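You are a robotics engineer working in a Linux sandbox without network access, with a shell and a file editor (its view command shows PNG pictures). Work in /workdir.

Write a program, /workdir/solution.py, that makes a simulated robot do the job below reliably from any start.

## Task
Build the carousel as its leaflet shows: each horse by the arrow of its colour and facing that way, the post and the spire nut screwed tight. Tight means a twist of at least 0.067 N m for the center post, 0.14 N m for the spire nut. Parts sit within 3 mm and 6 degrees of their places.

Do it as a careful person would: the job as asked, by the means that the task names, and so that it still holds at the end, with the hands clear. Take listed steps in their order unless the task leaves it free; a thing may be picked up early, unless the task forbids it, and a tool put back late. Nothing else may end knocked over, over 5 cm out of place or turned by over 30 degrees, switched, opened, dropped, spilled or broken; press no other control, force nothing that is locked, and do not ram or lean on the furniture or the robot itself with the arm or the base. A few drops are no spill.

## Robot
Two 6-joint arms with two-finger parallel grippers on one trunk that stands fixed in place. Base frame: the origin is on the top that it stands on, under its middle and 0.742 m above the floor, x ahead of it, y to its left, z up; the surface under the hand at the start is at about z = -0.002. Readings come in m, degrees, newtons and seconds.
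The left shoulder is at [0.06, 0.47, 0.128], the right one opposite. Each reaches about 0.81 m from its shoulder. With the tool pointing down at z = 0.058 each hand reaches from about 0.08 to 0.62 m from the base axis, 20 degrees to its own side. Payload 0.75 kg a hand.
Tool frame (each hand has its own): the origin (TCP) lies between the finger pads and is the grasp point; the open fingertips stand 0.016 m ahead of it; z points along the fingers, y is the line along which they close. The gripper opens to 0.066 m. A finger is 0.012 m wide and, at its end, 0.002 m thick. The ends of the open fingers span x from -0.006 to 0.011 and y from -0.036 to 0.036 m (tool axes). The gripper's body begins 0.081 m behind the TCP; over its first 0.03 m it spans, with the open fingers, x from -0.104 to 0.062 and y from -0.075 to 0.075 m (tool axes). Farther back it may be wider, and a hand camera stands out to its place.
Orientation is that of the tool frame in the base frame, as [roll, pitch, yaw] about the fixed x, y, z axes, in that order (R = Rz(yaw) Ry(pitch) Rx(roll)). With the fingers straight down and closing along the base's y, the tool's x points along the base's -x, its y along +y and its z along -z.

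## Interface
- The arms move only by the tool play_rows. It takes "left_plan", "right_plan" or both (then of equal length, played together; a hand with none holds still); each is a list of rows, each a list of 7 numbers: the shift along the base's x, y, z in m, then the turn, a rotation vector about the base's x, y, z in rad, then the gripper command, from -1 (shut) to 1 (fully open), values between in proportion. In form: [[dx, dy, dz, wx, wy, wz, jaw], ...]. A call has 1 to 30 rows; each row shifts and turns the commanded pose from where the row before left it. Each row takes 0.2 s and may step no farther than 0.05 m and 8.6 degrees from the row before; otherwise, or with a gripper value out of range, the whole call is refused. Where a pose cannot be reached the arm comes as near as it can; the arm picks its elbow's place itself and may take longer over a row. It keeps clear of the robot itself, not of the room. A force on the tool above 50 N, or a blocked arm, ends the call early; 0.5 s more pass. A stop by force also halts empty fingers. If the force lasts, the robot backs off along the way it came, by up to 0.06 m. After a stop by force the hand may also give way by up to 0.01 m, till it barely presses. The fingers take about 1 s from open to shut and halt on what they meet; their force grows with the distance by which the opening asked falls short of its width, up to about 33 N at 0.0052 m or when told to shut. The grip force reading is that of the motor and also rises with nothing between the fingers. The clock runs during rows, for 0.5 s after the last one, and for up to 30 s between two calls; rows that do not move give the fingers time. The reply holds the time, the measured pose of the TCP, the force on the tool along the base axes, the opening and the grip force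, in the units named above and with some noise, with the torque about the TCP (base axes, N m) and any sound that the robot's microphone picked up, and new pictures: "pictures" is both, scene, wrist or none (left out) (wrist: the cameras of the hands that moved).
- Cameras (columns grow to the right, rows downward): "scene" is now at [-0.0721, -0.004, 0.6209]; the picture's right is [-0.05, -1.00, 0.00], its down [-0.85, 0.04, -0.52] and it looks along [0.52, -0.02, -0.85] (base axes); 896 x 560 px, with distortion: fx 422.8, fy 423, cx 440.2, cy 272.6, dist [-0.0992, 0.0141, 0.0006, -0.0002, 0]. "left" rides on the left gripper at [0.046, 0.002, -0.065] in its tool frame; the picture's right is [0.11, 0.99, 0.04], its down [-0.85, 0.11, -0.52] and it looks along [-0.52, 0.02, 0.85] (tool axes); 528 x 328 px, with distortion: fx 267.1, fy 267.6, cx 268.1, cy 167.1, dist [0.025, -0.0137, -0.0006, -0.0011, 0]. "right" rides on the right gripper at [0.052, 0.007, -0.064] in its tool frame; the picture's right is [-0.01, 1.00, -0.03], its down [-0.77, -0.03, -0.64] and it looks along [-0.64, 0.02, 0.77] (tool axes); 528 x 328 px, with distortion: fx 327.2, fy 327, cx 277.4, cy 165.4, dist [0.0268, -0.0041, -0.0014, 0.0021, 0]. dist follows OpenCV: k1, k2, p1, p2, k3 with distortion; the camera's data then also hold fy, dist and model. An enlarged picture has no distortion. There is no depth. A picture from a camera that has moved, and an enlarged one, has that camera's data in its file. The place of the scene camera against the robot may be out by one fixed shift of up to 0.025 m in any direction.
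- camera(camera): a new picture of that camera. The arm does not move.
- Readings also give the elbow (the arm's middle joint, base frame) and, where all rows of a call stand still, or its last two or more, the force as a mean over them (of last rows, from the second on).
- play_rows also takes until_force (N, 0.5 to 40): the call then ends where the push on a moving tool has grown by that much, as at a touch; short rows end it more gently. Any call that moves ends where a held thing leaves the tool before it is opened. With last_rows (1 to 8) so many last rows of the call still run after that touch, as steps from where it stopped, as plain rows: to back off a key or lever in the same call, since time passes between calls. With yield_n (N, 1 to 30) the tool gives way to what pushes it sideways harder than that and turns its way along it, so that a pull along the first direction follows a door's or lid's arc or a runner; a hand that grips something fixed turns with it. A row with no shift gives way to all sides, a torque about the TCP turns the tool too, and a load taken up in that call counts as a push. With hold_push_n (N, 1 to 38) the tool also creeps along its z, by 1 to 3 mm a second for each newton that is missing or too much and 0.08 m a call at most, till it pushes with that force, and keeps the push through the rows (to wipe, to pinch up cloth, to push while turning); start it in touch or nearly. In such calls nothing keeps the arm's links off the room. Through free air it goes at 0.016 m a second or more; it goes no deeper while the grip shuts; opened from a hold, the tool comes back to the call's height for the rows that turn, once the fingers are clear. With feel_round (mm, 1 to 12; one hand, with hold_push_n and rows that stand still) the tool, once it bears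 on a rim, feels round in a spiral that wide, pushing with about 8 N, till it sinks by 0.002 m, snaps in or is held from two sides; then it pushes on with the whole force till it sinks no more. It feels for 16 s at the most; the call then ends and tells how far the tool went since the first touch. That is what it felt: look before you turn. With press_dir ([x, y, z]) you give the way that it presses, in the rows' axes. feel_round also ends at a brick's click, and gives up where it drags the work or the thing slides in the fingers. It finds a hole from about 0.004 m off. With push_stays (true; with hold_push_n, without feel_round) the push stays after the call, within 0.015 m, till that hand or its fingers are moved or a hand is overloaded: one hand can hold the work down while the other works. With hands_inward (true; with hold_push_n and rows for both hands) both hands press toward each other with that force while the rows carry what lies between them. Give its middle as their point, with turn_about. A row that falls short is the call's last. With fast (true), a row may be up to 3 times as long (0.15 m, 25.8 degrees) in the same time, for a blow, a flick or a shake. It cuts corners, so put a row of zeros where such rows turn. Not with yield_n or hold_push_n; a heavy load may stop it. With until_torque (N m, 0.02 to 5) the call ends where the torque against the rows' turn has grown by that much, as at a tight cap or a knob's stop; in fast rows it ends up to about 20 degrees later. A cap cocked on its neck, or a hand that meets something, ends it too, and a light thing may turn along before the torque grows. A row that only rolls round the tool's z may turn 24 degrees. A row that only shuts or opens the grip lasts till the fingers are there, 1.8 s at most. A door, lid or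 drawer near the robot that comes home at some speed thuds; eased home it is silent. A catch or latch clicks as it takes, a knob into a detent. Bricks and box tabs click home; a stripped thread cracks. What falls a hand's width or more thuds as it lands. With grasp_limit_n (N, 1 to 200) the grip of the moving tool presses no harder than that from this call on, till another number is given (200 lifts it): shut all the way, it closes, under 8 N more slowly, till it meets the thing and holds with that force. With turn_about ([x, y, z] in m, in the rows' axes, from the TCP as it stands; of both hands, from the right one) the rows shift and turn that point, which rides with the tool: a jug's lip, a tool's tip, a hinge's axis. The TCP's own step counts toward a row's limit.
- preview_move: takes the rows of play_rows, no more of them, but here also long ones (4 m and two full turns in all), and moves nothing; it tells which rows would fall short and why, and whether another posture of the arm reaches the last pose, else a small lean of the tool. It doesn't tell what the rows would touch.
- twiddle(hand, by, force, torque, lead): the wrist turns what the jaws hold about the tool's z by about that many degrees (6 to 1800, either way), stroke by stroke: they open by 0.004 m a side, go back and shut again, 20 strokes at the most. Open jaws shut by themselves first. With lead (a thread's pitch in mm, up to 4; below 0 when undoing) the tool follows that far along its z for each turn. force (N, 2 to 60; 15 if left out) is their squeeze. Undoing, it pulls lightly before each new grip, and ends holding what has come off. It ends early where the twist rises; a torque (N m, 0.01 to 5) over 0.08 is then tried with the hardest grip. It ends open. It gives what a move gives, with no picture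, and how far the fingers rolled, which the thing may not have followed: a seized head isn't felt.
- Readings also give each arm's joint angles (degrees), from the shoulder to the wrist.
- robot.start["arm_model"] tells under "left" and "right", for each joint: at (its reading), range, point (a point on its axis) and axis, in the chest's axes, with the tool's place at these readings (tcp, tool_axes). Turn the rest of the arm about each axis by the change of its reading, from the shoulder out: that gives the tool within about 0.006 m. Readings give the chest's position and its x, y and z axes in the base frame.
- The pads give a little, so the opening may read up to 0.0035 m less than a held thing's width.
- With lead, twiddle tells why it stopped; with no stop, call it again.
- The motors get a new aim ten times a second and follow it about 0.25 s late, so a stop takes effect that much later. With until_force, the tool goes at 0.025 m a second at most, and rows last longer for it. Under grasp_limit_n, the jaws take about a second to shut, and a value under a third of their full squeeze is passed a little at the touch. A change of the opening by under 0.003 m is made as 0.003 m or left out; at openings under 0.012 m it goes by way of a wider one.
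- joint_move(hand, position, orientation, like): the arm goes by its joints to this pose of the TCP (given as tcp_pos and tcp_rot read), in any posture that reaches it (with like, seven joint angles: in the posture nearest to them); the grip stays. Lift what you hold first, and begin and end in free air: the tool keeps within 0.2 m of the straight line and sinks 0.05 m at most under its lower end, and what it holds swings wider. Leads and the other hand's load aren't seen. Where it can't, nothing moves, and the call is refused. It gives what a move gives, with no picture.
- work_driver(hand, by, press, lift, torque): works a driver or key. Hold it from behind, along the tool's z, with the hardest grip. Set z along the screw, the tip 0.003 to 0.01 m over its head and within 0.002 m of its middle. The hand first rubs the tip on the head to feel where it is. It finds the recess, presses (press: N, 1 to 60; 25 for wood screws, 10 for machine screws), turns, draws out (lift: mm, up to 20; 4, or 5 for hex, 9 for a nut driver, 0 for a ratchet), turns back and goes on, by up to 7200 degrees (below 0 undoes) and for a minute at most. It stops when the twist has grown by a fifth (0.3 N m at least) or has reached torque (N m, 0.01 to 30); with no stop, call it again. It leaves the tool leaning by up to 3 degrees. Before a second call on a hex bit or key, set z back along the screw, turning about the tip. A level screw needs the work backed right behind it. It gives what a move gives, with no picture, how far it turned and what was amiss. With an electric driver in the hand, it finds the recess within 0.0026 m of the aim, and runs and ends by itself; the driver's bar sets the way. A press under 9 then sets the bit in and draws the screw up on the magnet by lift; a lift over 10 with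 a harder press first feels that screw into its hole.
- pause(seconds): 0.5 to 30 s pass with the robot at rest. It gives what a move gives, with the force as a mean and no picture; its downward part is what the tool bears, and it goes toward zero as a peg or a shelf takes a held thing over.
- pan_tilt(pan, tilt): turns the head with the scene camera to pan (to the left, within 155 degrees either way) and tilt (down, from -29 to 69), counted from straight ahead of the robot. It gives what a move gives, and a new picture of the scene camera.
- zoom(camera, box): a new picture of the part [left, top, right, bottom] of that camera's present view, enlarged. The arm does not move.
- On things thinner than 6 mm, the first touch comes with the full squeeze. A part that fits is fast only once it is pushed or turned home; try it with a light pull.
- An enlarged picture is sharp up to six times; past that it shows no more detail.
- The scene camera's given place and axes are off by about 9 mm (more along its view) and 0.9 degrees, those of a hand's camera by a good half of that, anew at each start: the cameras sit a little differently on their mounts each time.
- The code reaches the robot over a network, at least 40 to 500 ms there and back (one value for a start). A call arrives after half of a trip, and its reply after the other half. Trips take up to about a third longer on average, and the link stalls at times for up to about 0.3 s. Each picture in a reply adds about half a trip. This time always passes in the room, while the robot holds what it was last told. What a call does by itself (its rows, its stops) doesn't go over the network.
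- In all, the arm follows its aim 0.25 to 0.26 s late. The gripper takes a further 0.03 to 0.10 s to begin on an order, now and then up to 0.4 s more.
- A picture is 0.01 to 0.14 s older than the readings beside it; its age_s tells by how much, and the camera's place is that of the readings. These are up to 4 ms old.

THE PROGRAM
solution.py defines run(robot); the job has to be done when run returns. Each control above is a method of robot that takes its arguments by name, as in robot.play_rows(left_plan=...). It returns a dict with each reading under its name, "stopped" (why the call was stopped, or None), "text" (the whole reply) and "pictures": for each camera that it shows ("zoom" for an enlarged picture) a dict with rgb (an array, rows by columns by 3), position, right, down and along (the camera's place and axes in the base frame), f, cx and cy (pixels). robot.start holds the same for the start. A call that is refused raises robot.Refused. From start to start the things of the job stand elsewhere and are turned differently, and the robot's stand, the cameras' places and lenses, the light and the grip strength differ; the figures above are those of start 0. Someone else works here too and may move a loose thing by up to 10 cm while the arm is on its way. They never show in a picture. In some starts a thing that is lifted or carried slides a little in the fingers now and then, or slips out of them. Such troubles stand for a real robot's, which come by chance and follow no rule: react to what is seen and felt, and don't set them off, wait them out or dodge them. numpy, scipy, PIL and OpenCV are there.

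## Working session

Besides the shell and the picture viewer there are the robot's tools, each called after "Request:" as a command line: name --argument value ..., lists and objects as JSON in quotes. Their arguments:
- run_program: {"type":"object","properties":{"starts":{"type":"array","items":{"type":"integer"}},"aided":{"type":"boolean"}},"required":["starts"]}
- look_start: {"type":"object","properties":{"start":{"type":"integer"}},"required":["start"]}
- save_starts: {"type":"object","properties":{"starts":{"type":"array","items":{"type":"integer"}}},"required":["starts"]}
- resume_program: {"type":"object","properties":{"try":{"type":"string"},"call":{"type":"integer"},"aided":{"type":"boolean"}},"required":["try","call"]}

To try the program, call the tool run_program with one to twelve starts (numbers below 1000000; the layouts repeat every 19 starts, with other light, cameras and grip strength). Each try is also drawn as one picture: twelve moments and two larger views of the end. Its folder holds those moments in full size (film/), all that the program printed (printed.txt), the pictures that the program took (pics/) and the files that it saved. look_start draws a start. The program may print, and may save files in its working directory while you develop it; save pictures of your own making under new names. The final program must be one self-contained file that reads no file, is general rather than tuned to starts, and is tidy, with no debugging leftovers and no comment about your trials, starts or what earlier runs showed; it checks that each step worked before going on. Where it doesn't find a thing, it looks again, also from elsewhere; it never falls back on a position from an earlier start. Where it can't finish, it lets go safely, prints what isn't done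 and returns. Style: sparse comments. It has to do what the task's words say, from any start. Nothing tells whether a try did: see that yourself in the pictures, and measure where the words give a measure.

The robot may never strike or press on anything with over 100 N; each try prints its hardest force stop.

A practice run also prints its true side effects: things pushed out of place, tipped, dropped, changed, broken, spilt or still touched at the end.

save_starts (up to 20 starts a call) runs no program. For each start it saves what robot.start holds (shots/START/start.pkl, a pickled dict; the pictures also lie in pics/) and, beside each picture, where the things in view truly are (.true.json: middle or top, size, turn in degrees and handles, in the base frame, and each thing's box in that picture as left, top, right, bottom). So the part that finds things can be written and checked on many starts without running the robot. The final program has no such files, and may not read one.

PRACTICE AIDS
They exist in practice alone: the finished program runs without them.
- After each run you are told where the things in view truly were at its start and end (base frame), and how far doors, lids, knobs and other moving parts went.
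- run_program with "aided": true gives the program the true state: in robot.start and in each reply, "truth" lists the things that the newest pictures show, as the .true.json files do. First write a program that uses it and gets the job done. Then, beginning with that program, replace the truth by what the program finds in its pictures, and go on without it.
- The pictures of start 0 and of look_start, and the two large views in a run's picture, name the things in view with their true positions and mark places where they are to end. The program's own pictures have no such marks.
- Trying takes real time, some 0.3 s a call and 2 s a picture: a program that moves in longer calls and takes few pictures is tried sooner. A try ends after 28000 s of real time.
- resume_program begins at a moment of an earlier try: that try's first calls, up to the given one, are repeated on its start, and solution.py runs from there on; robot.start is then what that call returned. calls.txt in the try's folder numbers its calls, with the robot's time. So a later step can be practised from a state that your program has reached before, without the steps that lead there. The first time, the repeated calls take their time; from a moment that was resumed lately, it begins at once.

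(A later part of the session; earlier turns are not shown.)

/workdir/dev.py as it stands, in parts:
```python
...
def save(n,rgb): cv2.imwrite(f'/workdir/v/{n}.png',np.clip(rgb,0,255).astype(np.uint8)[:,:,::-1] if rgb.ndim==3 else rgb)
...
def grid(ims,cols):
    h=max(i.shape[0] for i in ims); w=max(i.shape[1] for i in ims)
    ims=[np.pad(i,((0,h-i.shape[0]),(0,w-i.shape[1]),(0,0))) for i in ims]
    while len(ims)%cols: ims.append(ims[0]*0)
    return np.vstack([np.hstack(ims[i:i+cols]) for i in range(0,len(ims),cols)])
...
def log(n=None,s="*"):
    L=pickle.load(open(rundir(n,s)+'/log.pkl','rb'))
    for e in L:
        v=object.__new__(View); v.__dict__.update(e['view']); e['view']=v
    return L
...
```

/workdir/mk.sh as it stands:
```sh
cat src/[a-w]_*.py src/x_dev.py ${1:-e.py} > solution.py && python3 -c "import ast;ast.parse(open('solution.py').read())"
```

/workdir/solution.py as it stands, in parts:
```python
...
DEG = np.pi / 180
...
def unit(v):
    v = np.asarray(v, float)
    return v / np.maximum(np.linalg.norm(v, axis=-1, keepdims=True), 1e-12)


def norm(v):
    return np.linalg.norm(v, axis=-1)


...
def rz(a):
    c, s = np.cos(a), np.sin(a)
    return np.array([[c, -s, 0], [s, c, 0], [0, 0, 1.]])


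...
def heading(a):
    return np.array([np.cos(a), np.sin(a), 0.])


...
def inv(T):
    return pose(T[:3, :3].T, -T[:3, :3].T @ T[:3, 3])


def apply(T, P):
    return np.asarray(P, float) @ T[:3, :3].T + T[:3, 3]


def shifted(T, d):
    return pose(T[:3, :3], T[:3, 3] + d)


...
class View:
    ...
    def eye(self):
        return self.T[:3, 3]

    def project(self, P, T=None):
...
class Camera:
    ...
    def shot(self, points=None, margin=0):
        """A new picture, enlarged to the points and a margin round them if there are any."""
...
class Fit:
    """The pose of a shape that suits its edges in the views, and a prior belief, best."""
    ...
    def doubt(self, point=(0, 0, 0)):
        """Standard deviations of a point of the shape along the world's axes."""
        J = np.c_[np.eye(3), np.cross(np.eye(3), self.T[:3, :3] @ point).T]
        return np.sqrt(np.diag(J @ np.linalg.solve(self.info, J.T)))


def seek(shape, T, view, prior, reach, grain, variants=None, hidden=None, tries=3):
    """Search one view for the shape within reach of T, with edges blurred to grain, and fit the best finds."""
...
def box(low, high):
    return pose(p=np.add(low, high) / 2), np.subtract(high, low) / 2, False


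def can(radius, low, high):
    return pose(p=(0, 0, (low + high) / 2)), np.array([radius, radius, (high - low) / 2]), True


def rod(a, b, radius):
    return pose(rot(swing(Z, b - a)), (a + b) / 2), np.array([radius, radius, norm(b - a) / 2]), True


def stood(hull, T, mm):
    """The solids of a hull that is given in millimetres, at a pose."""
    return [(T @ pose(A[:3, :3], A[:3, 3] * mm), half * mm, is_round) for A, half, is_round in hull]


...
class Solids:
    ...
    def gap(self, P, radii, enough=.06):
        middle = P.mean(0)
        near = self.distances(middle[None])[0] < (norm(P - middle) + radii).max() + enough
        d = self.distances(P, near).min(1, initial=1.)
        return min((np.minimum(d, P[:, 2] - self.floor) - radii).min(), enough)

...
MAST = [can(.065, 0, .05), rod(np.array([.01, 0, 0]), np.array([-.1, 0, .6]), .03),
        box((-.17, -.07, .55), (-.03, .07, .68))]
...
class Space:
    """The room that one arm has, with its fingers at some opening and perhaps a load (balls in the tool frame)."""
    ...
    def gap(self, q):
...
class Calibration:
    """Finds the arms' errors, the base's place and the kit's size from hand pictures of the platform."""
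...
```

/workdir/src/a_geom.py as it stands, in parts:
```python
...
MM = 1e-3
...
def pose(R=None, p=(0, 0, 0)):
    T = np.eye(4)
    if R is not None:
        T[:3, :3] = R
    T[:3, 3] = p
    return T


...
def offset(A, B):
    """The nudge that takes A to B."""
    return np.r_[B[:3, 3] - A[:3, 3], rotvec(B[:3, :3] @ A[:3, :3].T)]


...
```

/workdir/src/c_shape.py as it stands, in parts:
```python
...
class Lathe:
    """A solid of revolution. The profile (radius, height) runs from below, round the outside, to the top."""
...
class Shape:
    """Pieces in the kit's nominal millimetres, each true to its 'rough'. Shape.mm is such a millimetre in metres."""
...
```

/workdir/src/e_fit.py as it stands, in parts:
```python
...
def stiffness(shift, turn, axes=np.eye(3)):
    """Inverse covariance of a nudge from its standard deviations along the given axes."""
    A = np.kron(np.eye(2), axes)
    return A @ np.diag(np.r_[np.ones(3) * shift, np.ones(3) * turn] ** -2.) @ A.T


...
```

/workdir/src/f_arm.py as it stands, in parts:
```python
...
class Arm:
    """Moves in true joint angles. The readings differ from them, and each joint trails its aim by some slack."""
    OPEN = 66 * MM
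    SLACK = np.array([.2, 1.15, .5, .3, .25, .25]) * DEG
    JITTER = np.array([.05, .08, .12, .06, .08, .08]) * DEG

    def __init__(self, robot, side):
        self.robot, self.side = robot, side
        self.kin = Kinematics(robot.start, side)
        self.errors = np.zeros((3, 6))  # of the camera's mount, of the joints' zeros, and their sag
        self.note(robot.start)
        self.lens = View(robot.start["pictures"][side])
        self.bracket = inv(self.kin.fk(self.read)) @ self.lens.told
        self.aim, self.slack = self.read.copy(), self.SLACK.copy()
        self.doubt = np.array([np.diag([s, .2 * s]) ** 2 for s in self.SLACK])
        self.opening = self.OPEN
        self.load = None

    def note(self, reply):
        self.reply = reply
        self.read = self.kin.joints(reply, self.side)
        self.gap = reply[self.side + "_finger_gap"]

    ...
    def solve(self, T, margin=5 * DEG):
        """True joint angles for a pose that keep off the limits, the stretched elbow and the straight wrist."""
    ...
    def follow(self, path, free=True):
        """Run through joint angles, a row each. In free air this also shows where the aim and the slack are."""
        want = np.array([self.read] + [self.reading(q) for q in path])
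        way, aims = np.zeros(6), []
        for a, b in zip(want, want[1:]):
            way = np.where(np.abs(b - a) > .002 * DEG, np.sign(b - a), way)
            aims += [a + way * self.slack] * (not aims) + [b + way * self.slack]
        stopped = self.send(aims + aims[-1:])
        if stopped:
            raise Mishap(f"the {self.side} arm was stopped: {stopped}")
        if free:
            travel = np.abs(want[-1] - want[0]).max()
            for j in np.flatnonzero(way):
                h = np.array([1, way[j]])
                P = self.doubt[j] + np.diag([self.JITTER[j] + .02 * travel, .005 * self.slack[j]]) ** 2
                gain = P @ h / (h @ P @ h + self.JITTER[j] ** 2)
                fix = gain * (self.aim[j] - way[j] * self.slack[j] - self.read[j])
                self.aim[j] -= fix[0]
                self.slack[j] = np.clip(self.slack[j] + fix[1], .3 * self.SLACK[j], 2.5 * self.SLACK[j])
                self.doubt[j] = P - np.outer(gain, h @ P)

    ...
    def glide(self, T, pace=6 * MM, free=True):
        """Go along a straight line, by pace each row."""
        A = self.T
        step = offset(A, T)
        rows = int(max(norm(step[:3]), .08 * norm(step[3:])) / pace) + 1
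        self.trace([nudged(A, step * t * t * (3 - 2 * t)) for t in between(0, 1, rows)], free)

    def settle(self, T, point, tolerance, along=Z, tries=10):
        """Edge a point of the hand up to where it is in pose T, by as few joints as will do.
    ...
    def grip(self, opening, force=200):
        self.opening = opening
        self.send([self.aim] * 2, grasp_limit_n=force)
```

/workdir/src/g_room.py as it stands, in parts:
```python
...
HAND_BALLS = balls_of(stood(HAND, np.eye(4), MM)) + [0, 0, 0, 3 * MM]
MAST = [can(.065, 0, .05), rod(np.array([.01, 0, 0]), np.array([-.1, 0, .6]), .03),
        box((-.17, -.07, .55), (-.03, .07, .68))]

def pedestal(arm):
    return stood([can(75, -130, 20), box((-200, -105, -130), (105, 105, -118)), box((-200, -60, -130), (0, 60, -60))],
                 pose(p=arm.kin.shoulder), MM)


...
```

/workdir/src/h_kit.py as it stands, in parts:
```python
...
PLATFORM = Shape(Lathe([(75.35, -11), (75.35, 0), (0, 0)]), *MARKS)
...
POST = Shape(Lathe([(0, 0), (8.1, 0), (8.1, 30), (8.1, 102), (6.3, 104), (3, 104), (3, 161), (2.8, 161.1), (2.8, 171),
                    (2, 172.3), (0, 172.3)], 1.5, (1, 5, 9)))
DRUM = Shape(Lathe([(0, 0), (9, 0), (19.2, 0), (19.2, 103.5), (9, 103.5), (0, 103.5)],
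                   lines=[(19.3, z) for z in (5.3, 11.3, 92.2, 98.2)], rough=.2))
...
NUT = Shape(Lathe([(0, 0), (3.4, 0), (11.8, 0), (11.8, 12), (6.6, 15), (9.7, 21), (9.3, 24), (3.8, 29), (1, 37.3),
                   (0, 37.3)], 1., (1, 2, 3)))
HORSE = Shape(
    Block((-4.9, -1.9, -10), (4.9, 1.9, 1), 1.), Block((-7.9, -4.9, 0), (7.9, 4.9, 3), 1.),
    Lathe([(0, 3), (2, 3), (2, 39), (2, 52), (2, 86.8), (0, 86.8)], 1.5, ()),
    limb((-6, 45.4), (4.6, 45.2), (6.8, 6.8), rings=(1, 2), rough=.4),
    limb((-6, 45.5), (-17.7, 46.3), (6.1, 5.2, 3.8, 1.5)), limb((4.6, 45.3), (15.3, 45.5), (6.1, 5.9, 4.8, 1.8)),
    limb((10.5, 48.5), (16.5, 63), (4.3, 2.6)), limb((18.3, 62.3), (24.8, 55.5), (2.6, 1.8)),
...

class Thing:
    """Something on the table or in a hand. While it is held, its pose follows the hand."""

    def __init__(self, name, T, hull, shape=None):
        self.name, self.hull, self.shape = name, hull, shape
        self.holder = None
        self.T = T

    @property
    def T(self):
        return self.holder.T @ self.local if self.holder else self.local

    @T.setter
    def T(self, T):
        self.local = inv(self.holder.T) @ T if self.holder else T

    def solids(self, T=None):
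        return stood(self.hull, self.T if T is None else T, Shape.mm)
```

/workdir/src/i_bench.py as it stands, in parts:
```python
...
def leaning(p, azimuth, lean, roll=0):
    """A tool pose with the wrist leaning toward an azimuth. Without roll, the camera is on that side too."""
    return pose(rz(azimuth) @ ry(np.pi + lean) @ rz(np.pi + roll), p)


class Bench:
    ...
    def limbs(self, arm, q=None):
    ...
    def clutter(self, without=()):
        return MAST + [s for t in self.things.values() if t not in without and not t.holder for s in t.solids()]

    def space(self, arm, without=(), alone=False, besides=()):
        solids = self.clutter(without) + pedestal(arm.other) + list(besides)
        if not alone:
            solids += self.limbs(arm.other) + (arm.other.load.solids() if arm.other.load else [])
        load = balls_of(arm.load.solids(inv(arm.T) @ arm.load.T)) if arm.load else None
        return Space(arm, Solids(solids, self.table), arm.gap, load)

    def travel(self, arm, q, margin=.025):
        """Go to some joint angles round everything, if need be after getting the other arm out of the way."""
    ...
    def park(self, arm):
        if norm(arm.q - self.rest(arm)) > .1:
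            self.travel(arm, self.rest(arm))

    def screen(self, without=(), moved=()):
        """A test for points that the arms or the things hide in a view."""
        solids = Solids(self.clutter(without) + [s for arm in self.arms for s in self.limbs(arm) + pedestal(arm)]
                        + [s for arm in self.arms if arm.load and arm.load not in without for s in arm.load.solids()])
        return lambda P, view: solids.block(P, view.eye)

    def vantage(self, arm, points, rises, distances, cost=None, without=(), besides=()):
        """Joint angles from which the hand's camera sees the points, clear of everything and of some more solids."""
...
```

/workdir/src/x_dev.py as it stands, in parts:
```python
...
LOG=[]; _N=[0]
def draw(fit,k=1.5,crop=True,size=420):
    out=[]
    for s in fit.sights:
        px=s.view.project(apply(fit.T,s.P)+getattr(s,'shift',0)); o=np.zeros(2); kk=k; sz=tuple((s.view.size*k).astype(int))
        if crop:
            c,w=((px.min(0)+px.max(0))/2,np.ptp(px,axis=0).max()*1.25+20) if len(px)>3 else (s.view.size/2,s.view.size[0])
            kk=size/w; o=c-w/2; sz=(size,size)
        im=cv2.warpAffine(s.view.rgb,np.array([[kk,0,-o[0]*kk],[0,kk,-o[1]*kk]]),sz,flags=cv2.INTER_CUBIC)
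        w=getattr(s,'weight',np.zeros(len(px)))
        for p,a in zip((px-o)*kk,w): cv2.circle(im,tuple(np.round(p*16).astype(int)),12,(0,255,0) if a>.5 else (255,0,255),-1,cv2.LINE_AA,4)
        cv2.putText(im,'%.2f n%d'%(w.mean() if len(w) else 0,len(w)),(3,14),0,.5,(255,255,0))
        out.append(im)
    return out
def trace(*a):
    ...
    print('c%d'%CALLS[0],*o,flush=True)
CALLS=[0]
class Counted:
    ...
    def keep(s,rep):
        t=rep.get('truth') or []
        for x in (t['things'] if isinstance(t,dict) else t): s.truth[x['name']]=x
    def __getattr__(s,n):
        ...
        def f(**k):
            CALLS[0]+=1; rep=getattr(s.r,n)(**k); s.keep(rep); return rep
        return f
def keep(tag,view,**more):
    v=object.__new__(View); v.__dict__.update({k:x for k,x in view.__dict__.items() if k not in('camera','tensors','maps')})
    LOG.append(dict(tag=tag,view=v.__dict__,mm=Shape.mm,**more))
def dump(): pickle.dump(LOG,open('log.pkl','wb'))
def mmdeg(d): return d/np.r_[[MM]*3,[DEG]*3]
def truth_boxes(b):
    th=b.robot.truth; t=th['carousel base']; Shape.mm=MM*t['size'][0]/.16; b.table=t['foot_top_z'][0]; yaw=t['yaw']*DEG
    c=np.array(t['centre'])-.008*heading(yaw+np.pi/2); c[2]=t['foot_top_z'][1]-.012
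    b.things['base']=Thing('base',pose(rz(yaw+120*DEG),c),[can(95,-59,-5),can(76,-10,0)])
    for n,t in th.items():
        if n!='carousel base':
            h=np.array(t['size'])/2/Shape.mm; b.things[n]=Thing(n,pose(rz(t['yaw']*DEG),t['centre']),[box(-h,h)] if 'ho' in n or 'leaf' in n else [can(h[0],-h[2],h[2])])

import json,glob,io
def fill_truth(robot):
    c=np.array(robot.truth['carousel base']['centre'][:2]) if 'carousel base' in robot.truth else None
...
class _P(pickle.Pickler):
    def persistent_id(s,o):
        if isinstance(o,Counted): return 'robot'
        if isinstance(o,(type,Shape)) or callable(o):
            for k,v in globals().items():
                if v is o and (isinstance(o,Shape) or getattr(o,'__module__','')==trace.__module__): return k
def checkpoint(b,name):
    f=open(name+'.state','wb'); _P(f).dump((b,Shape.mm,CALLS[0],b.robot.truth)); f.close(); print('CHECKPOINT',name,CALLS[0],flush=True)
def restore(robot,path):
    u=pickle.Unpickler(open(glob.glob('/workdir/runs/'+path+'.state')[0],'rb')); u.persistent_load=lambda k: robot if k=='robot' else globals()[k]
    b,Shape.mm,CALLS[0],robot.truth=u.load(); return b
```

View /workdir/v/a.png

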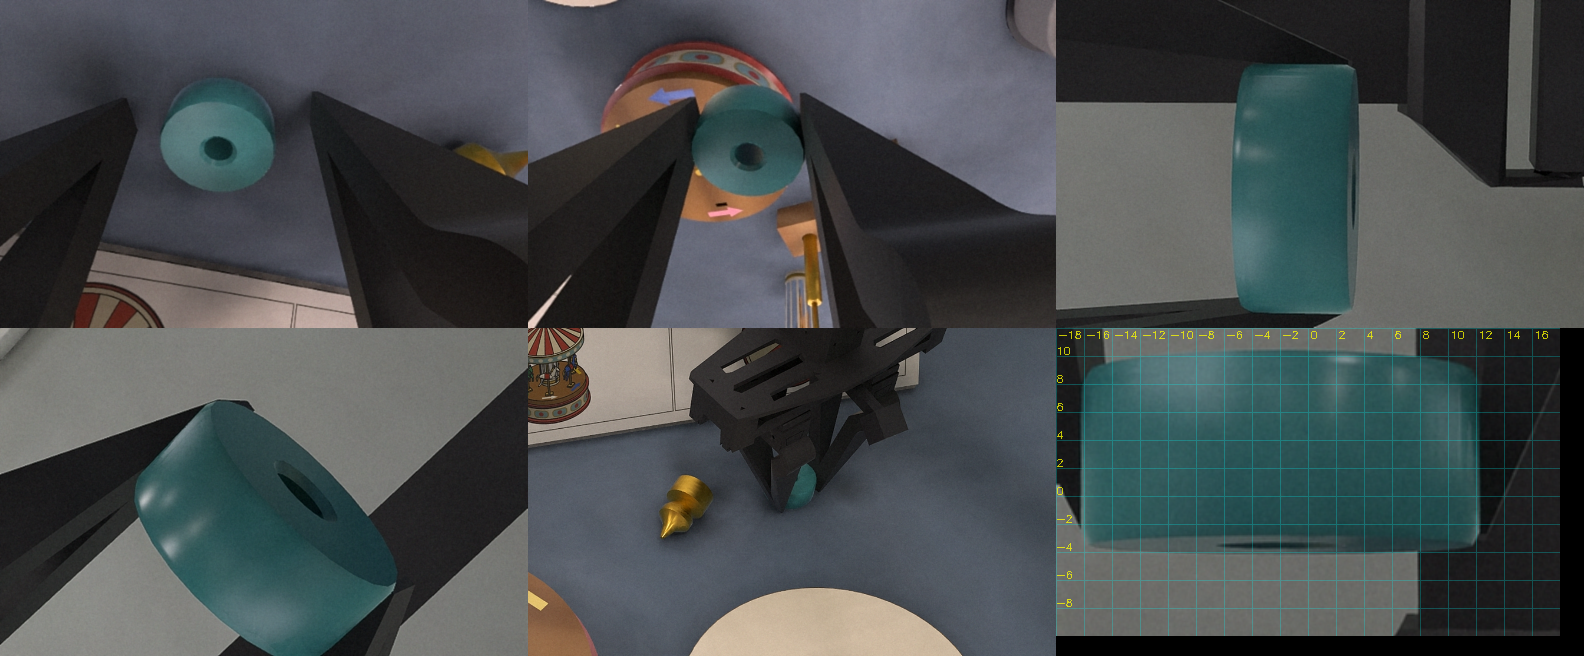

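```bash
cd /workdir && cat > t.py <<'E'
from dev import *
L=log(13); ims=[]
def collar(r,c,d,h,hole): return Shape(Lathe([(0,0),(hole,0),(r-c,0),(r,d),(r,h-d),(r-c,h),(hole,h),(0,h)],1.2,(1,2,5,6),rough=.15))
def drum(r,c,h,hole): return Shape(Lathe([(0,0),(hole,0),(r-c,0),(r,1),(r,h-1),(r-c,h),(hole,h),(0,h)],2,(1,2,5,6),rough=.15))
def disc(r,s,hub,h): return Shape(Lathe([(0, 0), (r, 0), (r, s), (hub, s), (hub, h), (3.6, h), (0, h)], 1.5, rough=.15))
def canopy(r,s,hub,h): return Shape(Lathe([(0, 0), (r, 0), (hub, s), (hub, h), (3.6, h), (0, h)], 1.5, rough=.15))
for name,mk,p,z in (('collar',collar,[14.5,.7,1,12.2,4.5],-3),('drum',drum,[19.2,.2,103.5,9],-52),('disc',disc,[77,16,11.2,34],-15),('striped',canopy,[72,31.5,12,44],-20)):
    E=[e for e in L if name in e['tag'] and not any(k in e['tag'] for k in('pre','put','end'))]
    T=E[0]['T']@pose(p=np.array([0,0,z])*E[0]['mm']); Shape.mm=E[0]['mm']; V=[e['view'] for e in E]
    for v in V: v.slack=.5*MM
    p=np.array(p,float)
    f=Fit(mk(*p),T,V[:1],stiffness(.003,.03),6*MM); f=Fit(mk(*p),T,V,stiffness(.003,.03),3*MM,start=f.T); T0=f.T
    def sc(p):
        f=Fit(mk(*p),T,V,stiffness(.003,.03),1.5*MM,start=T0); return f.share-.002*np.sum((f.shifts/.5e-3)**2),f
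    best,f=sc(p)
    for st in (.4,.2,.1):
        for i in range(len(p)):
            for sg in (1,-1):
                while True:
                    q=p.copy(); q[i]+=sg*st; s,g=sc(q)
                    if s<=best: break
                    p,best,f=q,s,g
    print(name,p,f.shares,mmdeg(offset(T,f.T)),f.shifts.ravel()*1000,flush=True)
    ims+=draw(f,size=330)
save('a',grid(ims,5))
E
time python3 t.py
```

```text
collar [14.2  0.5  1.2 12.3  4.5] [0.75 0.87 0.81] [ 1.53 -0.81 -0.64 -0.48  0.18  0.02] [-0.8   0.45 -0.11  0.32 -0.15  0.1   0.52 -0.32 -0.01]
drum [ 19.4   0.  102.7   8.7] [0.77 0.69 0.75 0.78 0.62] [-0.42 -0.44  0.14 -0.03  0.09  0.  ] [ 0.26 -0.15  0.43 -0.22 -0.32 -0.02 -0.08 -0.24 -0.16  0.07  0.25 -0.1  -0.04  0.45 -0.15]
disc [77.8 16.2 11.2 33.5] [0.65 0.78 0.8 ] [ 1.74  0.18  0.08 -0.41  0.07  0.01] [-0.42  0.42 -0.11  0.14  0.03 -0.07  0.33 -0.44  0.18]
striped [72.4 31.9 12.1 44. ] [0.65 0.77 0.7 ] [ 1.12 -1.89 -0.36 -0.22  0.11 -0.  ] [-0.56  0.47  0.19  0.53 -0.2  -0.12  0.07 -0.32 -0.08]
real	0m7.174s
user	0m7.228s
sys	0m0.160s
```

View /workdir/v/a.png

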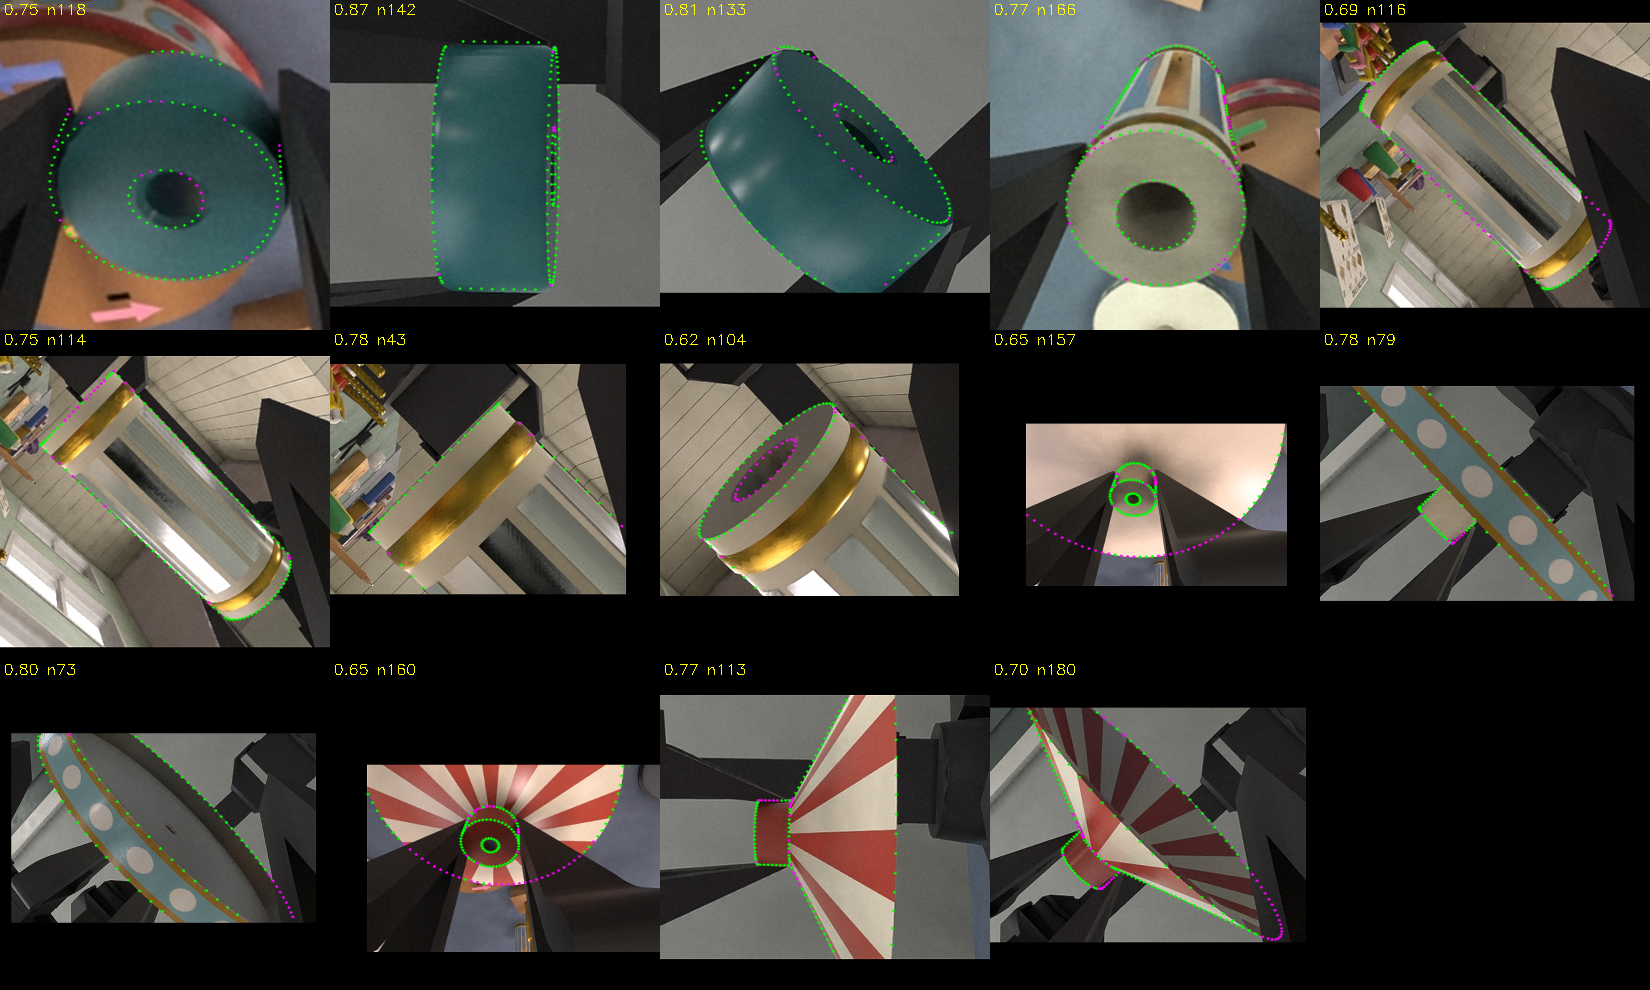

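```bash
cd /workdir && python3 - <<'E'
import re
def sub(f,a,b):
    s=open(f).read(); assert a in s,(f,a); open(f,'w').write(s.replace(a,b))
f='src/h_kit.py'
s=open(f).read()
i=s.index('DRUM = '); j=s.index('NUT = ')
s=s[:i]+'''DRUM = Shape(Lathe([(0, 0), (8.8, 0), (19.4, 0), (19.4, 103), (8.8, 103), (0, 103)],
                   lines=[(19.5, z) for z in (5.2, 11.2, 91.8, 97.8)], rough=.2))
DISC = Shape(Lathe([(0, 0), (77.4, 0), (77.4, 16.1), (11.2, 16.1), (11.2, 33.8), (3.6, 33.8), (0, 33.8)], 1.5, rough=.2))
CANOPY = Shape(Lathe([(0, 0), (72.3, 0), (12, 31.9), (12, 44), (3.6, 44), (0, 44)], 1.5, rough=.2))
COLLAR = Shape(Lathe([(0, 0), (4.5, 0), (13.7, 0), (14.2, 1.2), (14.2, 11.1), (13.7, 12.3), (4.5, 12.3), (0, 12.3)],
                     1.2, (1, 2, 5, 6), rough=.2))
'''+s[j:]
i=s.index('\n\nclass Thing')
s=s[:i]+'''

class Kind:
    """A kind of part. It is gripped across its width, with the fingertips that high and that far past its axis."""

    def __init__(self, shape, hull, width=0, tips=0, past=0, is_round=True):
        self.shape, self.hull, self.is_round = shape, hull, is_round
        self.width, self.tips, self.past = width, tips, past

    def grasp(self, azimuth, lean, roll):
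        height = self.tips * Shape.mm + (self.past * np.cos(lean) + 6 * np.sin(lean)) * MM
        return leaning(height * Z, azimuth, lean, roll) @ pose(p=(self.past - 16) * MM * Z)


KINDS = {
    "base": Kind(PLATFORM, [can(81, -59, -11), can(76, -11, 0), can(4, 0, 12),
                            rod(70 * heading(-30 * DEG) - 30 * Z, 98 * heading(-30 * DEG) - 30 * Z, 16)], is_round=False),
    "post": Kind(POST, [can(8.2, 0, 104), can(3.2, 104, 173)], 16.2, 89, 9),
    "horse": Kind(HORSE, [box((-25, -7, 24), (21, 7, 53)), box((10, -4, 53), (27, 4, 67)), can(2.2, 3, 87),
                          box((-8, -5, -10), (8, 5, 3))], 4, 69, 10, False),
    "drum": Kind(DRUM, [can(19.6, 0, 103)], 38.8, 88, 9),
    "disc": Kind(DISC, [can(77.5, 0, 16), can(11.3, 16, 34)], 22.4, 19, 9),
    "canopy": Kind(CANOPY, [can(72.5 - 15 * i, 8 * i - 4 * (i > 0), 8 * i + 4) for i in range(4)] + [can(12, 28, 44)],
                   24, 33, 6),
    "collar": Kind(COLLAR, [can(14.3, 0, 12.3)], 28.4, 2, 5),
    "nut": Kind(NUT, [can(11.8, 0, 12), can(9.7, 12, 27), can(3, 27, 37.3)], 23.6, 2, 5)}


class Thing:
    """Something on the table. Its pose follows the hand or the other thing that carries it."""

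    def __init__(self, name, T, kind=None):
        self.name, self.kind = name, kind or KINDS[name.split()[-1]]
        self.carrier = None
        self.T = T

    @property
    def T(self):
        return self.carrier.T @ self.local if self.carrier else self.local

    @T.setter
    def T(self, T):
        self.local = inv(self.carrier.T) @ T if self.carrier else T

    def pass_to(self, carrier):
        T = self.T
        self.carrier = carrier
        self.T = T

    def solids(self, T=None):
        return stood(self.kind.hull, self.T if T is None else T, Shape.mm)

    def points(self, T=None):
        """Points that span it."""
        return np.vstack([apply(A, np.vstack([np.diag(half), -np.diag(half)])) for A, half, _ in self.solids(T)])
'''
open(f,'w').write(s)
f='src/f_arm.py'
sub(f,"[.2, 1.15, .5, .3, .25, .25]","[.15, 1.1, .4, .14, .17, .15]")
sub(f,"[.05, .08, .12, .06, .08, .08]","[.08, .16, .3, .12, .2, .17]")
sub(f,"[self.JITTER[j] + .02 * travel, .005 * self.slack[j]]","[.5 * self.JITTER[j] + .03 * travel, .005 * self.slack[j]]")
sub(f,"np.diag([s, .2 * s])","np.diag([s, .15 * s])")
sub(f,".3 * self.SLACK[j], 2.5 * self.SLACK[j]",".6 * self.SLACK[j], 2 * self.SLACK[j]")
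f='src/i_bench.py'
sub(f,"        return MAST + [s for t in self.things.values() if t not in without and not t.holder for s in t.solids()]",
"        standing = [t for t in self.things.values() if t not in without and t.carrier not in self.arms]\n        return MAST + [s for t in standing for s in t.solids()]")
f='src/x_dev.py'
sub(f,"    for s in fit.sights:\n        px=s.view.project(apply(fit.T,s.P)+getattr(s,'shift',0))","    for s,sh in zip(fit.sights,fit.shifts):\n        px=s.view.project(apply(fit.T,s.P)+sh)")
s=open(f).read(); i=s.index("    b.things['base']=Thing"); j=s.index("\nimport json,glob")
s=s[:i]+'''    b.things['base']=Thing('base',pose(rz(yaw+120*DEG),c))
    for n,t in th.items():
        k=n.split()[-1]; R=rz(t['yaw']*DEG); p=np.r_[t['centre'][:2],t['foot_top_z'][0]]
        if k=='horse': n=n.replace(' carousel',''); b.things[n]=Thing(n,pose(R,p)@pose(p=np.array([-1.5,0,10])*Shape.mm))
        elif k in('holder','leaflet','nut'):
            h=np.array(t['size'])/2/Shape.mm; b.things[n]=Thing(n,pose(R,t['centre']),Kind(None,[box(-h,h)]))
        elif k!='base': b.things[k]=Thing(k,pose(R,p))
'''+s[j:]
s=s.replace("if isinstance(o,Counted): return 'robot'\n","if isinstance(o,Counted): return 'robot'\n        if isinstance(o,Kind):\n            for k,v in KINDS.items():\n                if v is o: return 'KINDS[%r]'%k\n").replace("else globals()[k]","else eval(k)")
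s=s.replace("CALLS[0]+=1; rep=getattr(s.r,n)(**k); s.keep(rep); return rep","CALLS[0]+=1; rep=getattr(s.r,n)(**k); s.keep(rep); WIRE.append((n,k,{a:b for a,b in rep.items() if a not in('pictures','truth')})); return rep").replace("CALLS=[0]","CALLS=[0]; WIRE=[]").replace("def dump(): pickle.dump(LOG,open('log.pkl','wb'))","def dump(): pickle.dump(LOG,open('log.pkl','wb')); pickle.dump(WIRE,open('wire.pkl','wb'))")
open(f,'w').write(s)
E
cat > sub.py <<'E'
def sub(f,a,b):
    f=f if '.' in f else __import__('glob').glob('/workdir/src/'+f+'_*')[0]
    s=open(f).read(); assert s.count(a)==1,(f,s.count(a),a); open(f,'w').write(s.replace(a,b))
def cut(f,a,z,b):
    f=f if '.' in f else __import__('glob').glob('/workdir/src/'+f+'_*')[0]
    s=open(f).read(); i=s.index(a); j=s.index(z,i+1) if z else len(s); open(f,'w').write(s[:i]+b+s[j:])
E
cat > e_lib.py <<'E'
def calibrated(robot):
    robot=Counted(robot); fill_truth(robot); b=Bench(robot); truth_boxes(b)
    for a in b.arms: b.park(a)
    keep('scene',b.scene.shot()); truth_boxes(b); B0=b.things['base'].T
    c=Calibration(b)
    for a in b.arms: c.run(a); b.park(a)
    D=c.base.T@inv(B0); D=pose(p=c.base.T[:3,3]-B0[:3,3])
    for t in b.things.values():
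        if t is not c.base: t.T=D@t.T
    B=c.base; b.table=B.T[2,3]-59*Shape.mm
    v=b.scene.shot(B.T[:3,3],.12); f=seek(PLATFORM,B.T,v,stiffness(.03,.03),.05,2*MM); trace('scene',f,mmdeg(offset(B.T,f.T)))
    b.scene.fix=inv(b.scene.lens.told)@B.T@inv(f.T)@v.T
    keep('scene2',b.scene.shot(),T=B.T)
    checkpoint(b,'cal')
    return b
def prior_for(t,shift,tilt,yaw,lift=None):
    return stiffness([shift,shift,lift or shift],[tilt,tilt,1e-4 if t.kind.is_round else yaw],t.T[:3,:3])
def score(b,a,sp,poses):
    qs=[a.solve(T) for T in poses]
    if any(q is None for q in qs): return -1
    return min(min(sp.gap(q) for q in qs),.012)-.001*norm(qs[0][[3,5]])
def choose(b,a,t,goal,lift,drop,leans=(0,15,30,45)):
    sp=b.space(a,without=[t],alone=True); sp=Space(a,sp.solids,(t.kind.width+10)*MM); best=[]
    for lean in leans:
        for roll in (0,np.pi)[:1+(lean>0)]:
            Gs=[t.kind.grasp(az*DEG,lean*DEG,roll) for az in range(0,360,15)]
            s=[[score(b,a,sp,[T@G,shifted(T@G,Z*h),T@G@pose(p=-.04*Z)]) for G in Gs] for T,h in((t.T,lift),(goal,drop))]
            i,j=(np.argmax(s[0]),np.argmax(s[1])) if t.kind.is_round else [np.argmax(np.min(s,0)+.1*np.sum(s,0))]*2
            best.append((min(s[0][i],s[1][j])-lean*2e-4,lean,roll,Gs[i],goal@pose(rz((j-i)*15*DEG))))
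    best=max(best,key=lambda x:x[0]); trace('choose',t.name,best[0]*1000,best[1],best[2]); return best[3:]
def shots(b,cams,pts,m=.012):
    V=[c.shot(pts,m) for c in cams]
    for v in V: v.slack=.7*MM if v.camera.arm else 3*MM
    return V
def take(b,a,t,G,lift):
    a.grip((t.kind.width+12)*MM); b.travel(a,a.solve(t.T@G@pose(p=-(.1 if t.name=='post' else .045)*Z)),.02)
    V=shots(b,[a.camera,b.scene],t.points(),.02); V[0].slack=.1*MM; P=prior_for(t,.005,.01,.05,.001); h=b.screen([t])
    f=seek(t.kind.shape,t.T,V[0],P,.01,MM,hidden=h); f=Fit(t.kind.shape,t.T,V,P,3*MM,h,f.T); trace('locate',f,mmdeg(offset(t.T,f.T)),f.shifts[1]*1000); t.T=f.T
    for v in V: keep('locate '+t.name,v,T=t.T)
    T=t.T@G; a.glide(T@pose(p=-.022*Z)); a.settle(T@pose(p=-.022*Z),[0,0,0],[1.5*MM,2*MM,DEG,2*DEG],tries=4); a.glide(T,3*MM); a.settle(T,[0,0,0],[.8*MM,1*MM,DEG,2*DEG],tries=6)
    a.grip(0); trace('gap',a.gap*1000); t.pass_to(a); a.load=t; t.local[1,3]=0
    a.glide(shifted(a.T,Z*lift),2*MM,free=False); a.glide(shifted(a.T,Z*.03))
def gauge(b,t,cams,pts,reach=3*MM,tag='gauge',seat=PLATFORM):
    B=b.things['base']; V=shots(b,cams,pts)
    f=Fit(seat,B.T,V,prior_for(B,.001,1e-4,.01,1e-5),reach,b.screen([B])); B.T=f.T
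    for v,d in zip(V,f.shifts): v.T=shifted(v.T,-d); v.slack=.15*MM
    g=Fit(t.kind.shape,t.T,V,prior_for(t,.003,.03,.05),reach,b.screen([t])); trace(tag,f,g,mmdeg(offset(t.T,g.T)),g.doubt()*1000,norm(g.shifts)*1000); t.T=g.T
    for v in V: keep(tag,v,T=t.T,B=B.T)
    return g
def slot(b,i): return b.things['base'].T@pose(rz(i*60*DEG))@pose(rz(np.pi/2),X*51.93*Shape.mm)
def observe(b,a,pts,tool,rises=(20,30,40),far=(.2,.24,.28)):
    o=a.other; sc=unit((b.scene.T[:3,3]-np.mean(pts,0))*[1,1,0])
    q=b.vantage(o,pts,rises,far,lambda w:1.5*abs(w@sc),besides=b.limbs(a,a.solve(tool))+b.limbs(a,a.solve(shifted(tool,Z*.02)))); b.travel(o,q)
E
cat > e.py <<'E'
def run(robot):
    try: go(calibrated(robot))
    finally: dump()
def go(b):
    a=b.arms[0]; t=b.things['green horse']; S=slot(b,2)
    G,S=choose(b,a,t,S,.03,.03); take(b,a,t,G,.016)
    observe(b,a,apply(S,[[0,0,.002],[0,0,.015],[0,0,.05]]),S@G)
    b.travel(a,a.solve(shifted(S,Z*.035)@inv(t.local)),.015)
    a.glide(shifted(S,Z*.018)@inv(t.local),3*MM)
    cams=[a.camera,b.scene,a.other.camera]
    pts=np.vstack([t.points(),apply(S,[[.03,0,0],[-.03,0,0],[0,.03,0],[0,-.03,0]])])
    gauge(b,t,cams,pts,5*MM); gauge(b,t,cams,pts)
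    checkpoint(b,'hover')
E
echo 'cat src/[a-w]_*.py src/x_dev.py ${@:-e_lib.py e.py} > solution.py && python3 -c "import ast;ast.parse(open(\"solution.py\").read())"' > mk.sh; sh mk.sh
```

```text
(no output)
```

Request:
run_program --starts '[0]' --aided true

```text
start 0: the program ran to its end; ended at 173 s after 66 calls; force stops 0; side effects: mb green is still touched; picture: runs/014_start0/film.png
truly, at the start (base frame, m): carousel base middle [0.336, 0.009, 0.034], turned -102.0 degrees; white carousel horse middle [0.153, 0.357, 0.056], turned 9.0 degrees; blue carousel horse middle [0.183, 0.171, 0.056], turned 9.0 degrees; yellow carousel horse middle [0.161, 0.311, 0.056], turned 9.0 degrees; black carousel horse middle [0.19, 0.124, 0.056], turned 9.0 degrees; pink carousel horse middle [0.168, 0.264, 0.056], turned 9.0 degrees; green carousel horse middle [0.175, 0.217, 0.056], turned 9.0 degrees; mirror drum middle [0.35, 0.308, 0.051], turned -136.0 degrees; ceiling disc middle [0.325, -0.194, 0.015], turned -78.0 degrees; striped canopy middle [0.317, -0.417, 0.021], turned 33.0 degrees; canopy collar middle [0.494, -0.195, 0.004], turned 9.0 degrees; center post middle [0.289, 0.183, 0.093], turned 150.0 degrees; spire nut middle [0.469, -0.127, 0.009], turned 145.0 degrees; post holder middle [0.289, 0.183, 0.014], turned -92.0 degrees; horse holder middle [0.17, 0.24, 0.008], turned -81.0 degrees; carousel leaflet middle [0.632, -0.068, 0.127], turned -80.0 degrees
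truly, at the end (base frame, m): carousel base middle [0.336, 0.009, 0.034], turned -102.0 degrees; white carousel horse middle [0.153, 0.357, 0.056], turned 9.0 degrees; blue carousel horse middle [0.183, 0.17, 0.056], turned 9.0 degrees; yellow carousel horse middle [0.161, 0.31, 0.056], turned 9.0 degrees; black carousel horse middle [0.19, 0.124, 0.056], turned 9.0 degrees; pink carousel horse middle [0.168, 0.264, 0.056], turned 9.0 degrees; green carousel horse middle [0.287, 0.046, 0.112], turned -133.0 degrees; mirror drum middle [0.35, 0.308, 0.051], turned -136.0 degrees; ceiling disc middle [0.325, -0.194, 0.015], turned -78.0 degrees; striped canopy middle [0.317, -0.417, 0.021], turned 33.0 degrees; canopy collar middle [0.494, -0.195, 0.004], turned 9.0 degrees; center post middle [0.289, 0.183, 0.093], turned 150.0 degrees; spire nut middle [0.469, -0.127, 0.009], turned 145.0 degrees; post holder middle [0.289, 0.183, 0.014], turned -92.0 degrees; horse holder middle [0.17, 0.24, 0.008], turned -81.0 degrees; carousel leaflet middle [0.632, -0.068, 0.127], turned -80.0 degrees
c5 cal left [#1 0.82 n278 st0] 41.65 [ -1.48  -2.38 -11.93 -10.89  -2.    16.13]
c8 cal left [#2 0.91 n321 st0] 22.75 [  2.01  -7.86  15.15 -19.77  -4.96 -14.57]
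c10 cal left [#3 0.90 n315 st0] 5.87 [ 1.79 -2.65  0.8  -5.88  7.95 -2.56]
c12 cal left [#4 0.92 n324 st0] 3.28 [-0.78 -0.05 -1.   -3.08 -4.94  2.5 ]
c14 cal left [#5 0.91 n322 st0] 2.19 [ 0.06 -0.36  1.48 -2.57  0.74 -0.81]
c16 cal left [#6 0.92 n269 st0] 1.63 [ 0.04 -0.34 -0.15  0.28  5.14 -2.24]
c18 cal left [#7 0.92 n323 st0] 1.45 [ 0.56  0.11 -0.19 -0.6   0.99  0.49]
c20 cal left [#8 0.92 n324 st0] 1.48 [ 0.38 -0.12 -0.11  0.03  0.48  1.27]
c22 cal left [#9 0.93 n328 st0] 1.36 [-0.27  0.01 -0.11 -0.83  2.62 -0.01]
c25 cal right [#10 0.81 n256 st0] 34.77 [  7.87 -15.88  -9.11 -50.67 -42.41 115.87]
c28 cal right [#11 0.91 n318 st0] 14.48 [-12.89  -3.53   0.5   -0.04  -9.53  -9.19]
c31 cal right [#12 0.92 n308 st0] 5.11 [ -0.75  -2.15  -3.57 -14.11  -2.09  -6.84]
c33 cal right [#13 0.93 n299 st0] 2.85 [-0.88 -1.92 -1.73 -7.    3.66 -2.06]
c35 cal right [#14 0.91 n263 st0] 1.97 [ 0.43  1.4   0.13 -1.2   3.39  0.84]
c38 cal right [#15 0.92 n314 st0] 1.68 [ 0.59  0.08  0.98 -2.07 -4.49 -2.43]
c40 cal right [#16 0.92 n258 st0] 1.38 [ 0.4  -0.1   0.59  2.03 -1.92 -0.36]
c42 cal right [#17 0.93 n327 st0] 1.46 [-0.37 -0.16  0.2  -2.66 -6.99 -0.2 ]
c44 cal right [#18 0.94 n317 st0] 1.26 [-0.08 -0.28  0.75 -5.18 -3.45 -1.47]
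c46 scene [#19 0.94 n331 st1] [ 21.97  -0.43 -13.84  -0.11  -0.46  -0.85]
CHECKPOINT cal 47
c47 choose green horse 10.70 0 0
c51 locate [#20 0.72 0.00 n141 st0] [-1.13 -1.29  0.11 -0.02 -0.04  0.86] [0. 0. 0.]
c54 gap 2.80
c63 gauge [#21 0.95 0.00 0.90 n149 st0] [#22 0.52 0.00 0.52 n190 st0] [ 0.16  0.76 -0.04  0.45 -0.22 -1.67] [0.17 0.34 0.22] [0.03 0.   0.03]
c66 gauge [#23 0.95 0.00 0.90 n150 st0] [#24 0.52 0.00 0.54 n193 st0] [ 0.06 -0.06  0.02 -0.09 -0.07  0.02] [0.17 0.34 0.22] [0.03 0.   0.03]
CHECKPOINT hover 66
```

```bash
cd /workdir && cat > fv.py <<'E'
import sys,glob,cv2,numpy as np
# fv.py RUN START ids... -> v/a.png
d=glob.glob('runs/%03d_start%s'%(int(sys.argv[1]),sys.argv[2]))[0]; ims=[]
for n in sys.argv[3:]:
    im=cv2.imread(d+'/fits/%03d.jpg'%int(n)); ims+=np.split(im,im.shape[1]//420,1)
c=min(len(ims),4 if len(ims)<=12 else 6)
while len(ims)%c: ims.append(ims[0]*0)
im=np.vstack([np.hstack(ims[i:i+c]) for i in range(0,len(ims),c)])
if im.shape[1]>1700: im=cv2.resize(im,None,fx=1700/im.shape[1],fy=1700/im.shape[1],interpolation=cv2.INTER_AREA)
cv2.imwrite('v/a.png',im)
E
python3 fv.py 14 0 20 23 24
```

```text
(no output)
```

View /workdir/v/a.png

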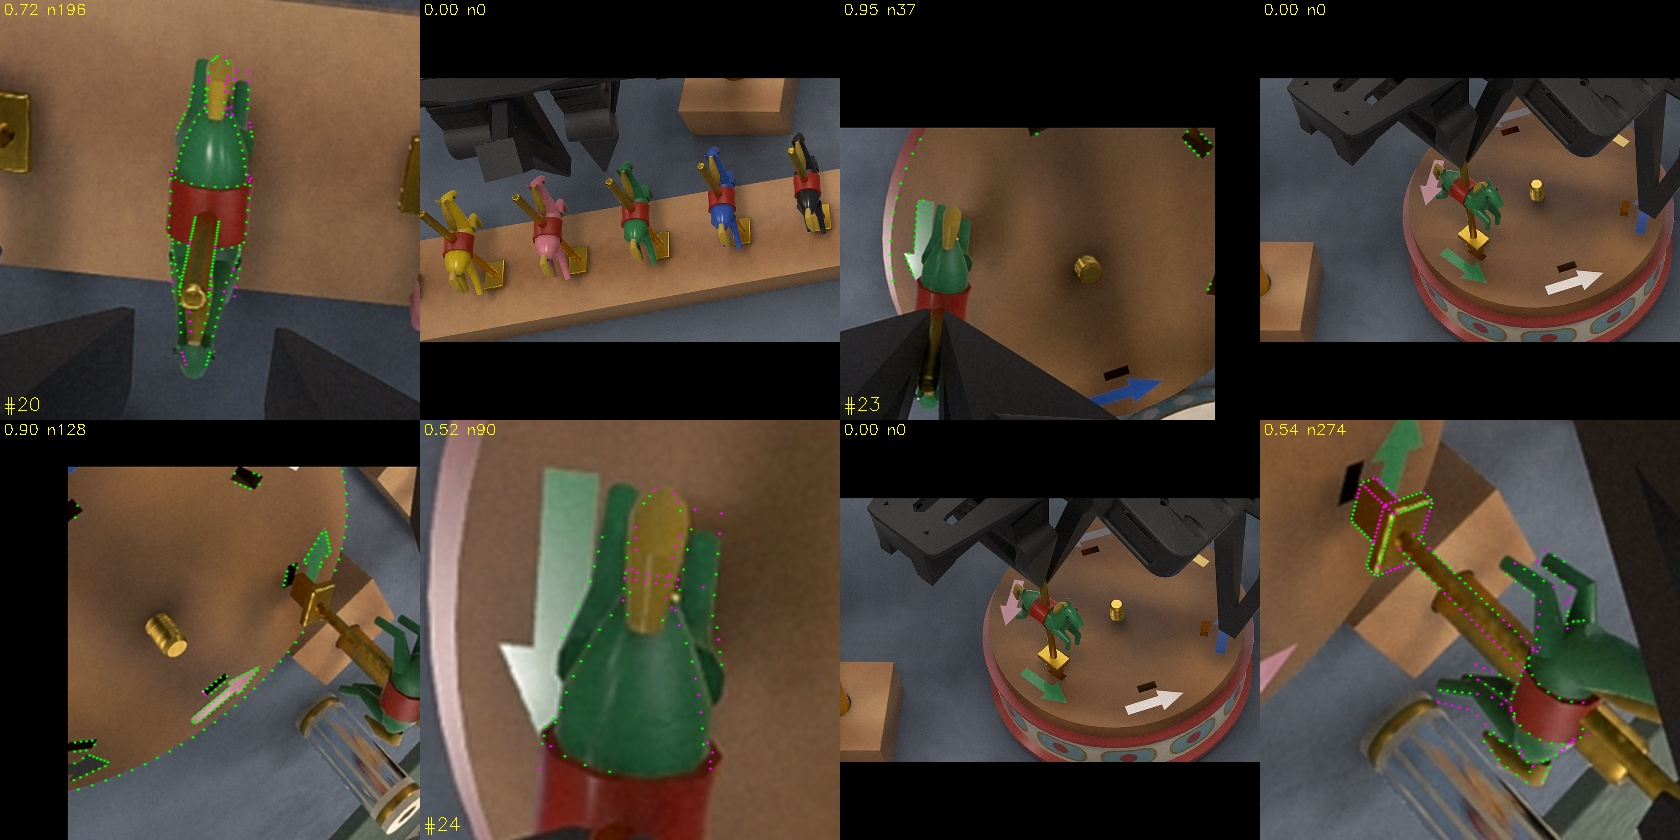

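```bash
cd /workdir && python3 - <<'E'
from sub import *
sub('g',"MAST = [can(.065, 0, .05), rod(np.array([.01, 0, 0]), np.array([-.1, 0, .6]), .03),\n        box((-.17, -.07, .55), (-.03, .07, .68))]",
"MAST = [can(.065, 0, .05), rod(np.array([.01, 0, 0]), np.array([-.055, 0, .35]), .03)]\nHEAD = [rod(np.array([-.055, 0, .35]), np.array([-.1, 0, .6]), .03), box((-.17, -.07, .55), (-.03, .07, .68))]")
sub('i',"solids = self.clutter(without) + pedestal(arm.other)","solids = self.clutter(without) + HEAD + pedestal(arm.other)")
E
cat > e.py <<'E'
def run(robot):
    try: go(restore(Counted(robot),'014_start0/hover'))
    finally: dump()
def raw(a,rows,**o):
    a.note(a.robot.play_rows(**{a.side+'_plan':[list(map(float,np.r_[r,np.zeros(6-len(r))]))+[-1.] for r in rows]},**o)); return a.reply
def go(b):
    a=b.arms[0]; t=b.things['green horse']; S=slot(b,2); tip=pose(p=-10*Shape.mm*Z)
    cams=[a.camera,b.scene,a.other.camera]
    pts=np.vstack([t.points(),apply(S,[[.03,0,0],[-.03,0,0],[0,.03,0],[0,-.03,0]])])
    gauge(b,t,cams,pts)
    def st(tag): trace(tag,mmdeg(offset(np.eye(4),inv(S)@t.T@tip)),np.array(a.reply['left_force'])@S[:3,:3],a.reply['stopped'])
    a.glide(S@pose(p=[0,.015,.002])@inv(t.local@tip),2*MM); st('over')
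    for i in range(7): raw(a,[-Z*.0005]*2+[0*Z]*2); st('down')
    for d in (X,-X,Y,-Y):
        for i in range(6): raw(a,[S[:3,:3]@d*.0005]*4+[0*Z]*2); st('drag %s'%d)
    gauge(b,t,cams,pts); st('end')
E
sh mk.sh
```

```text
(no output)
```

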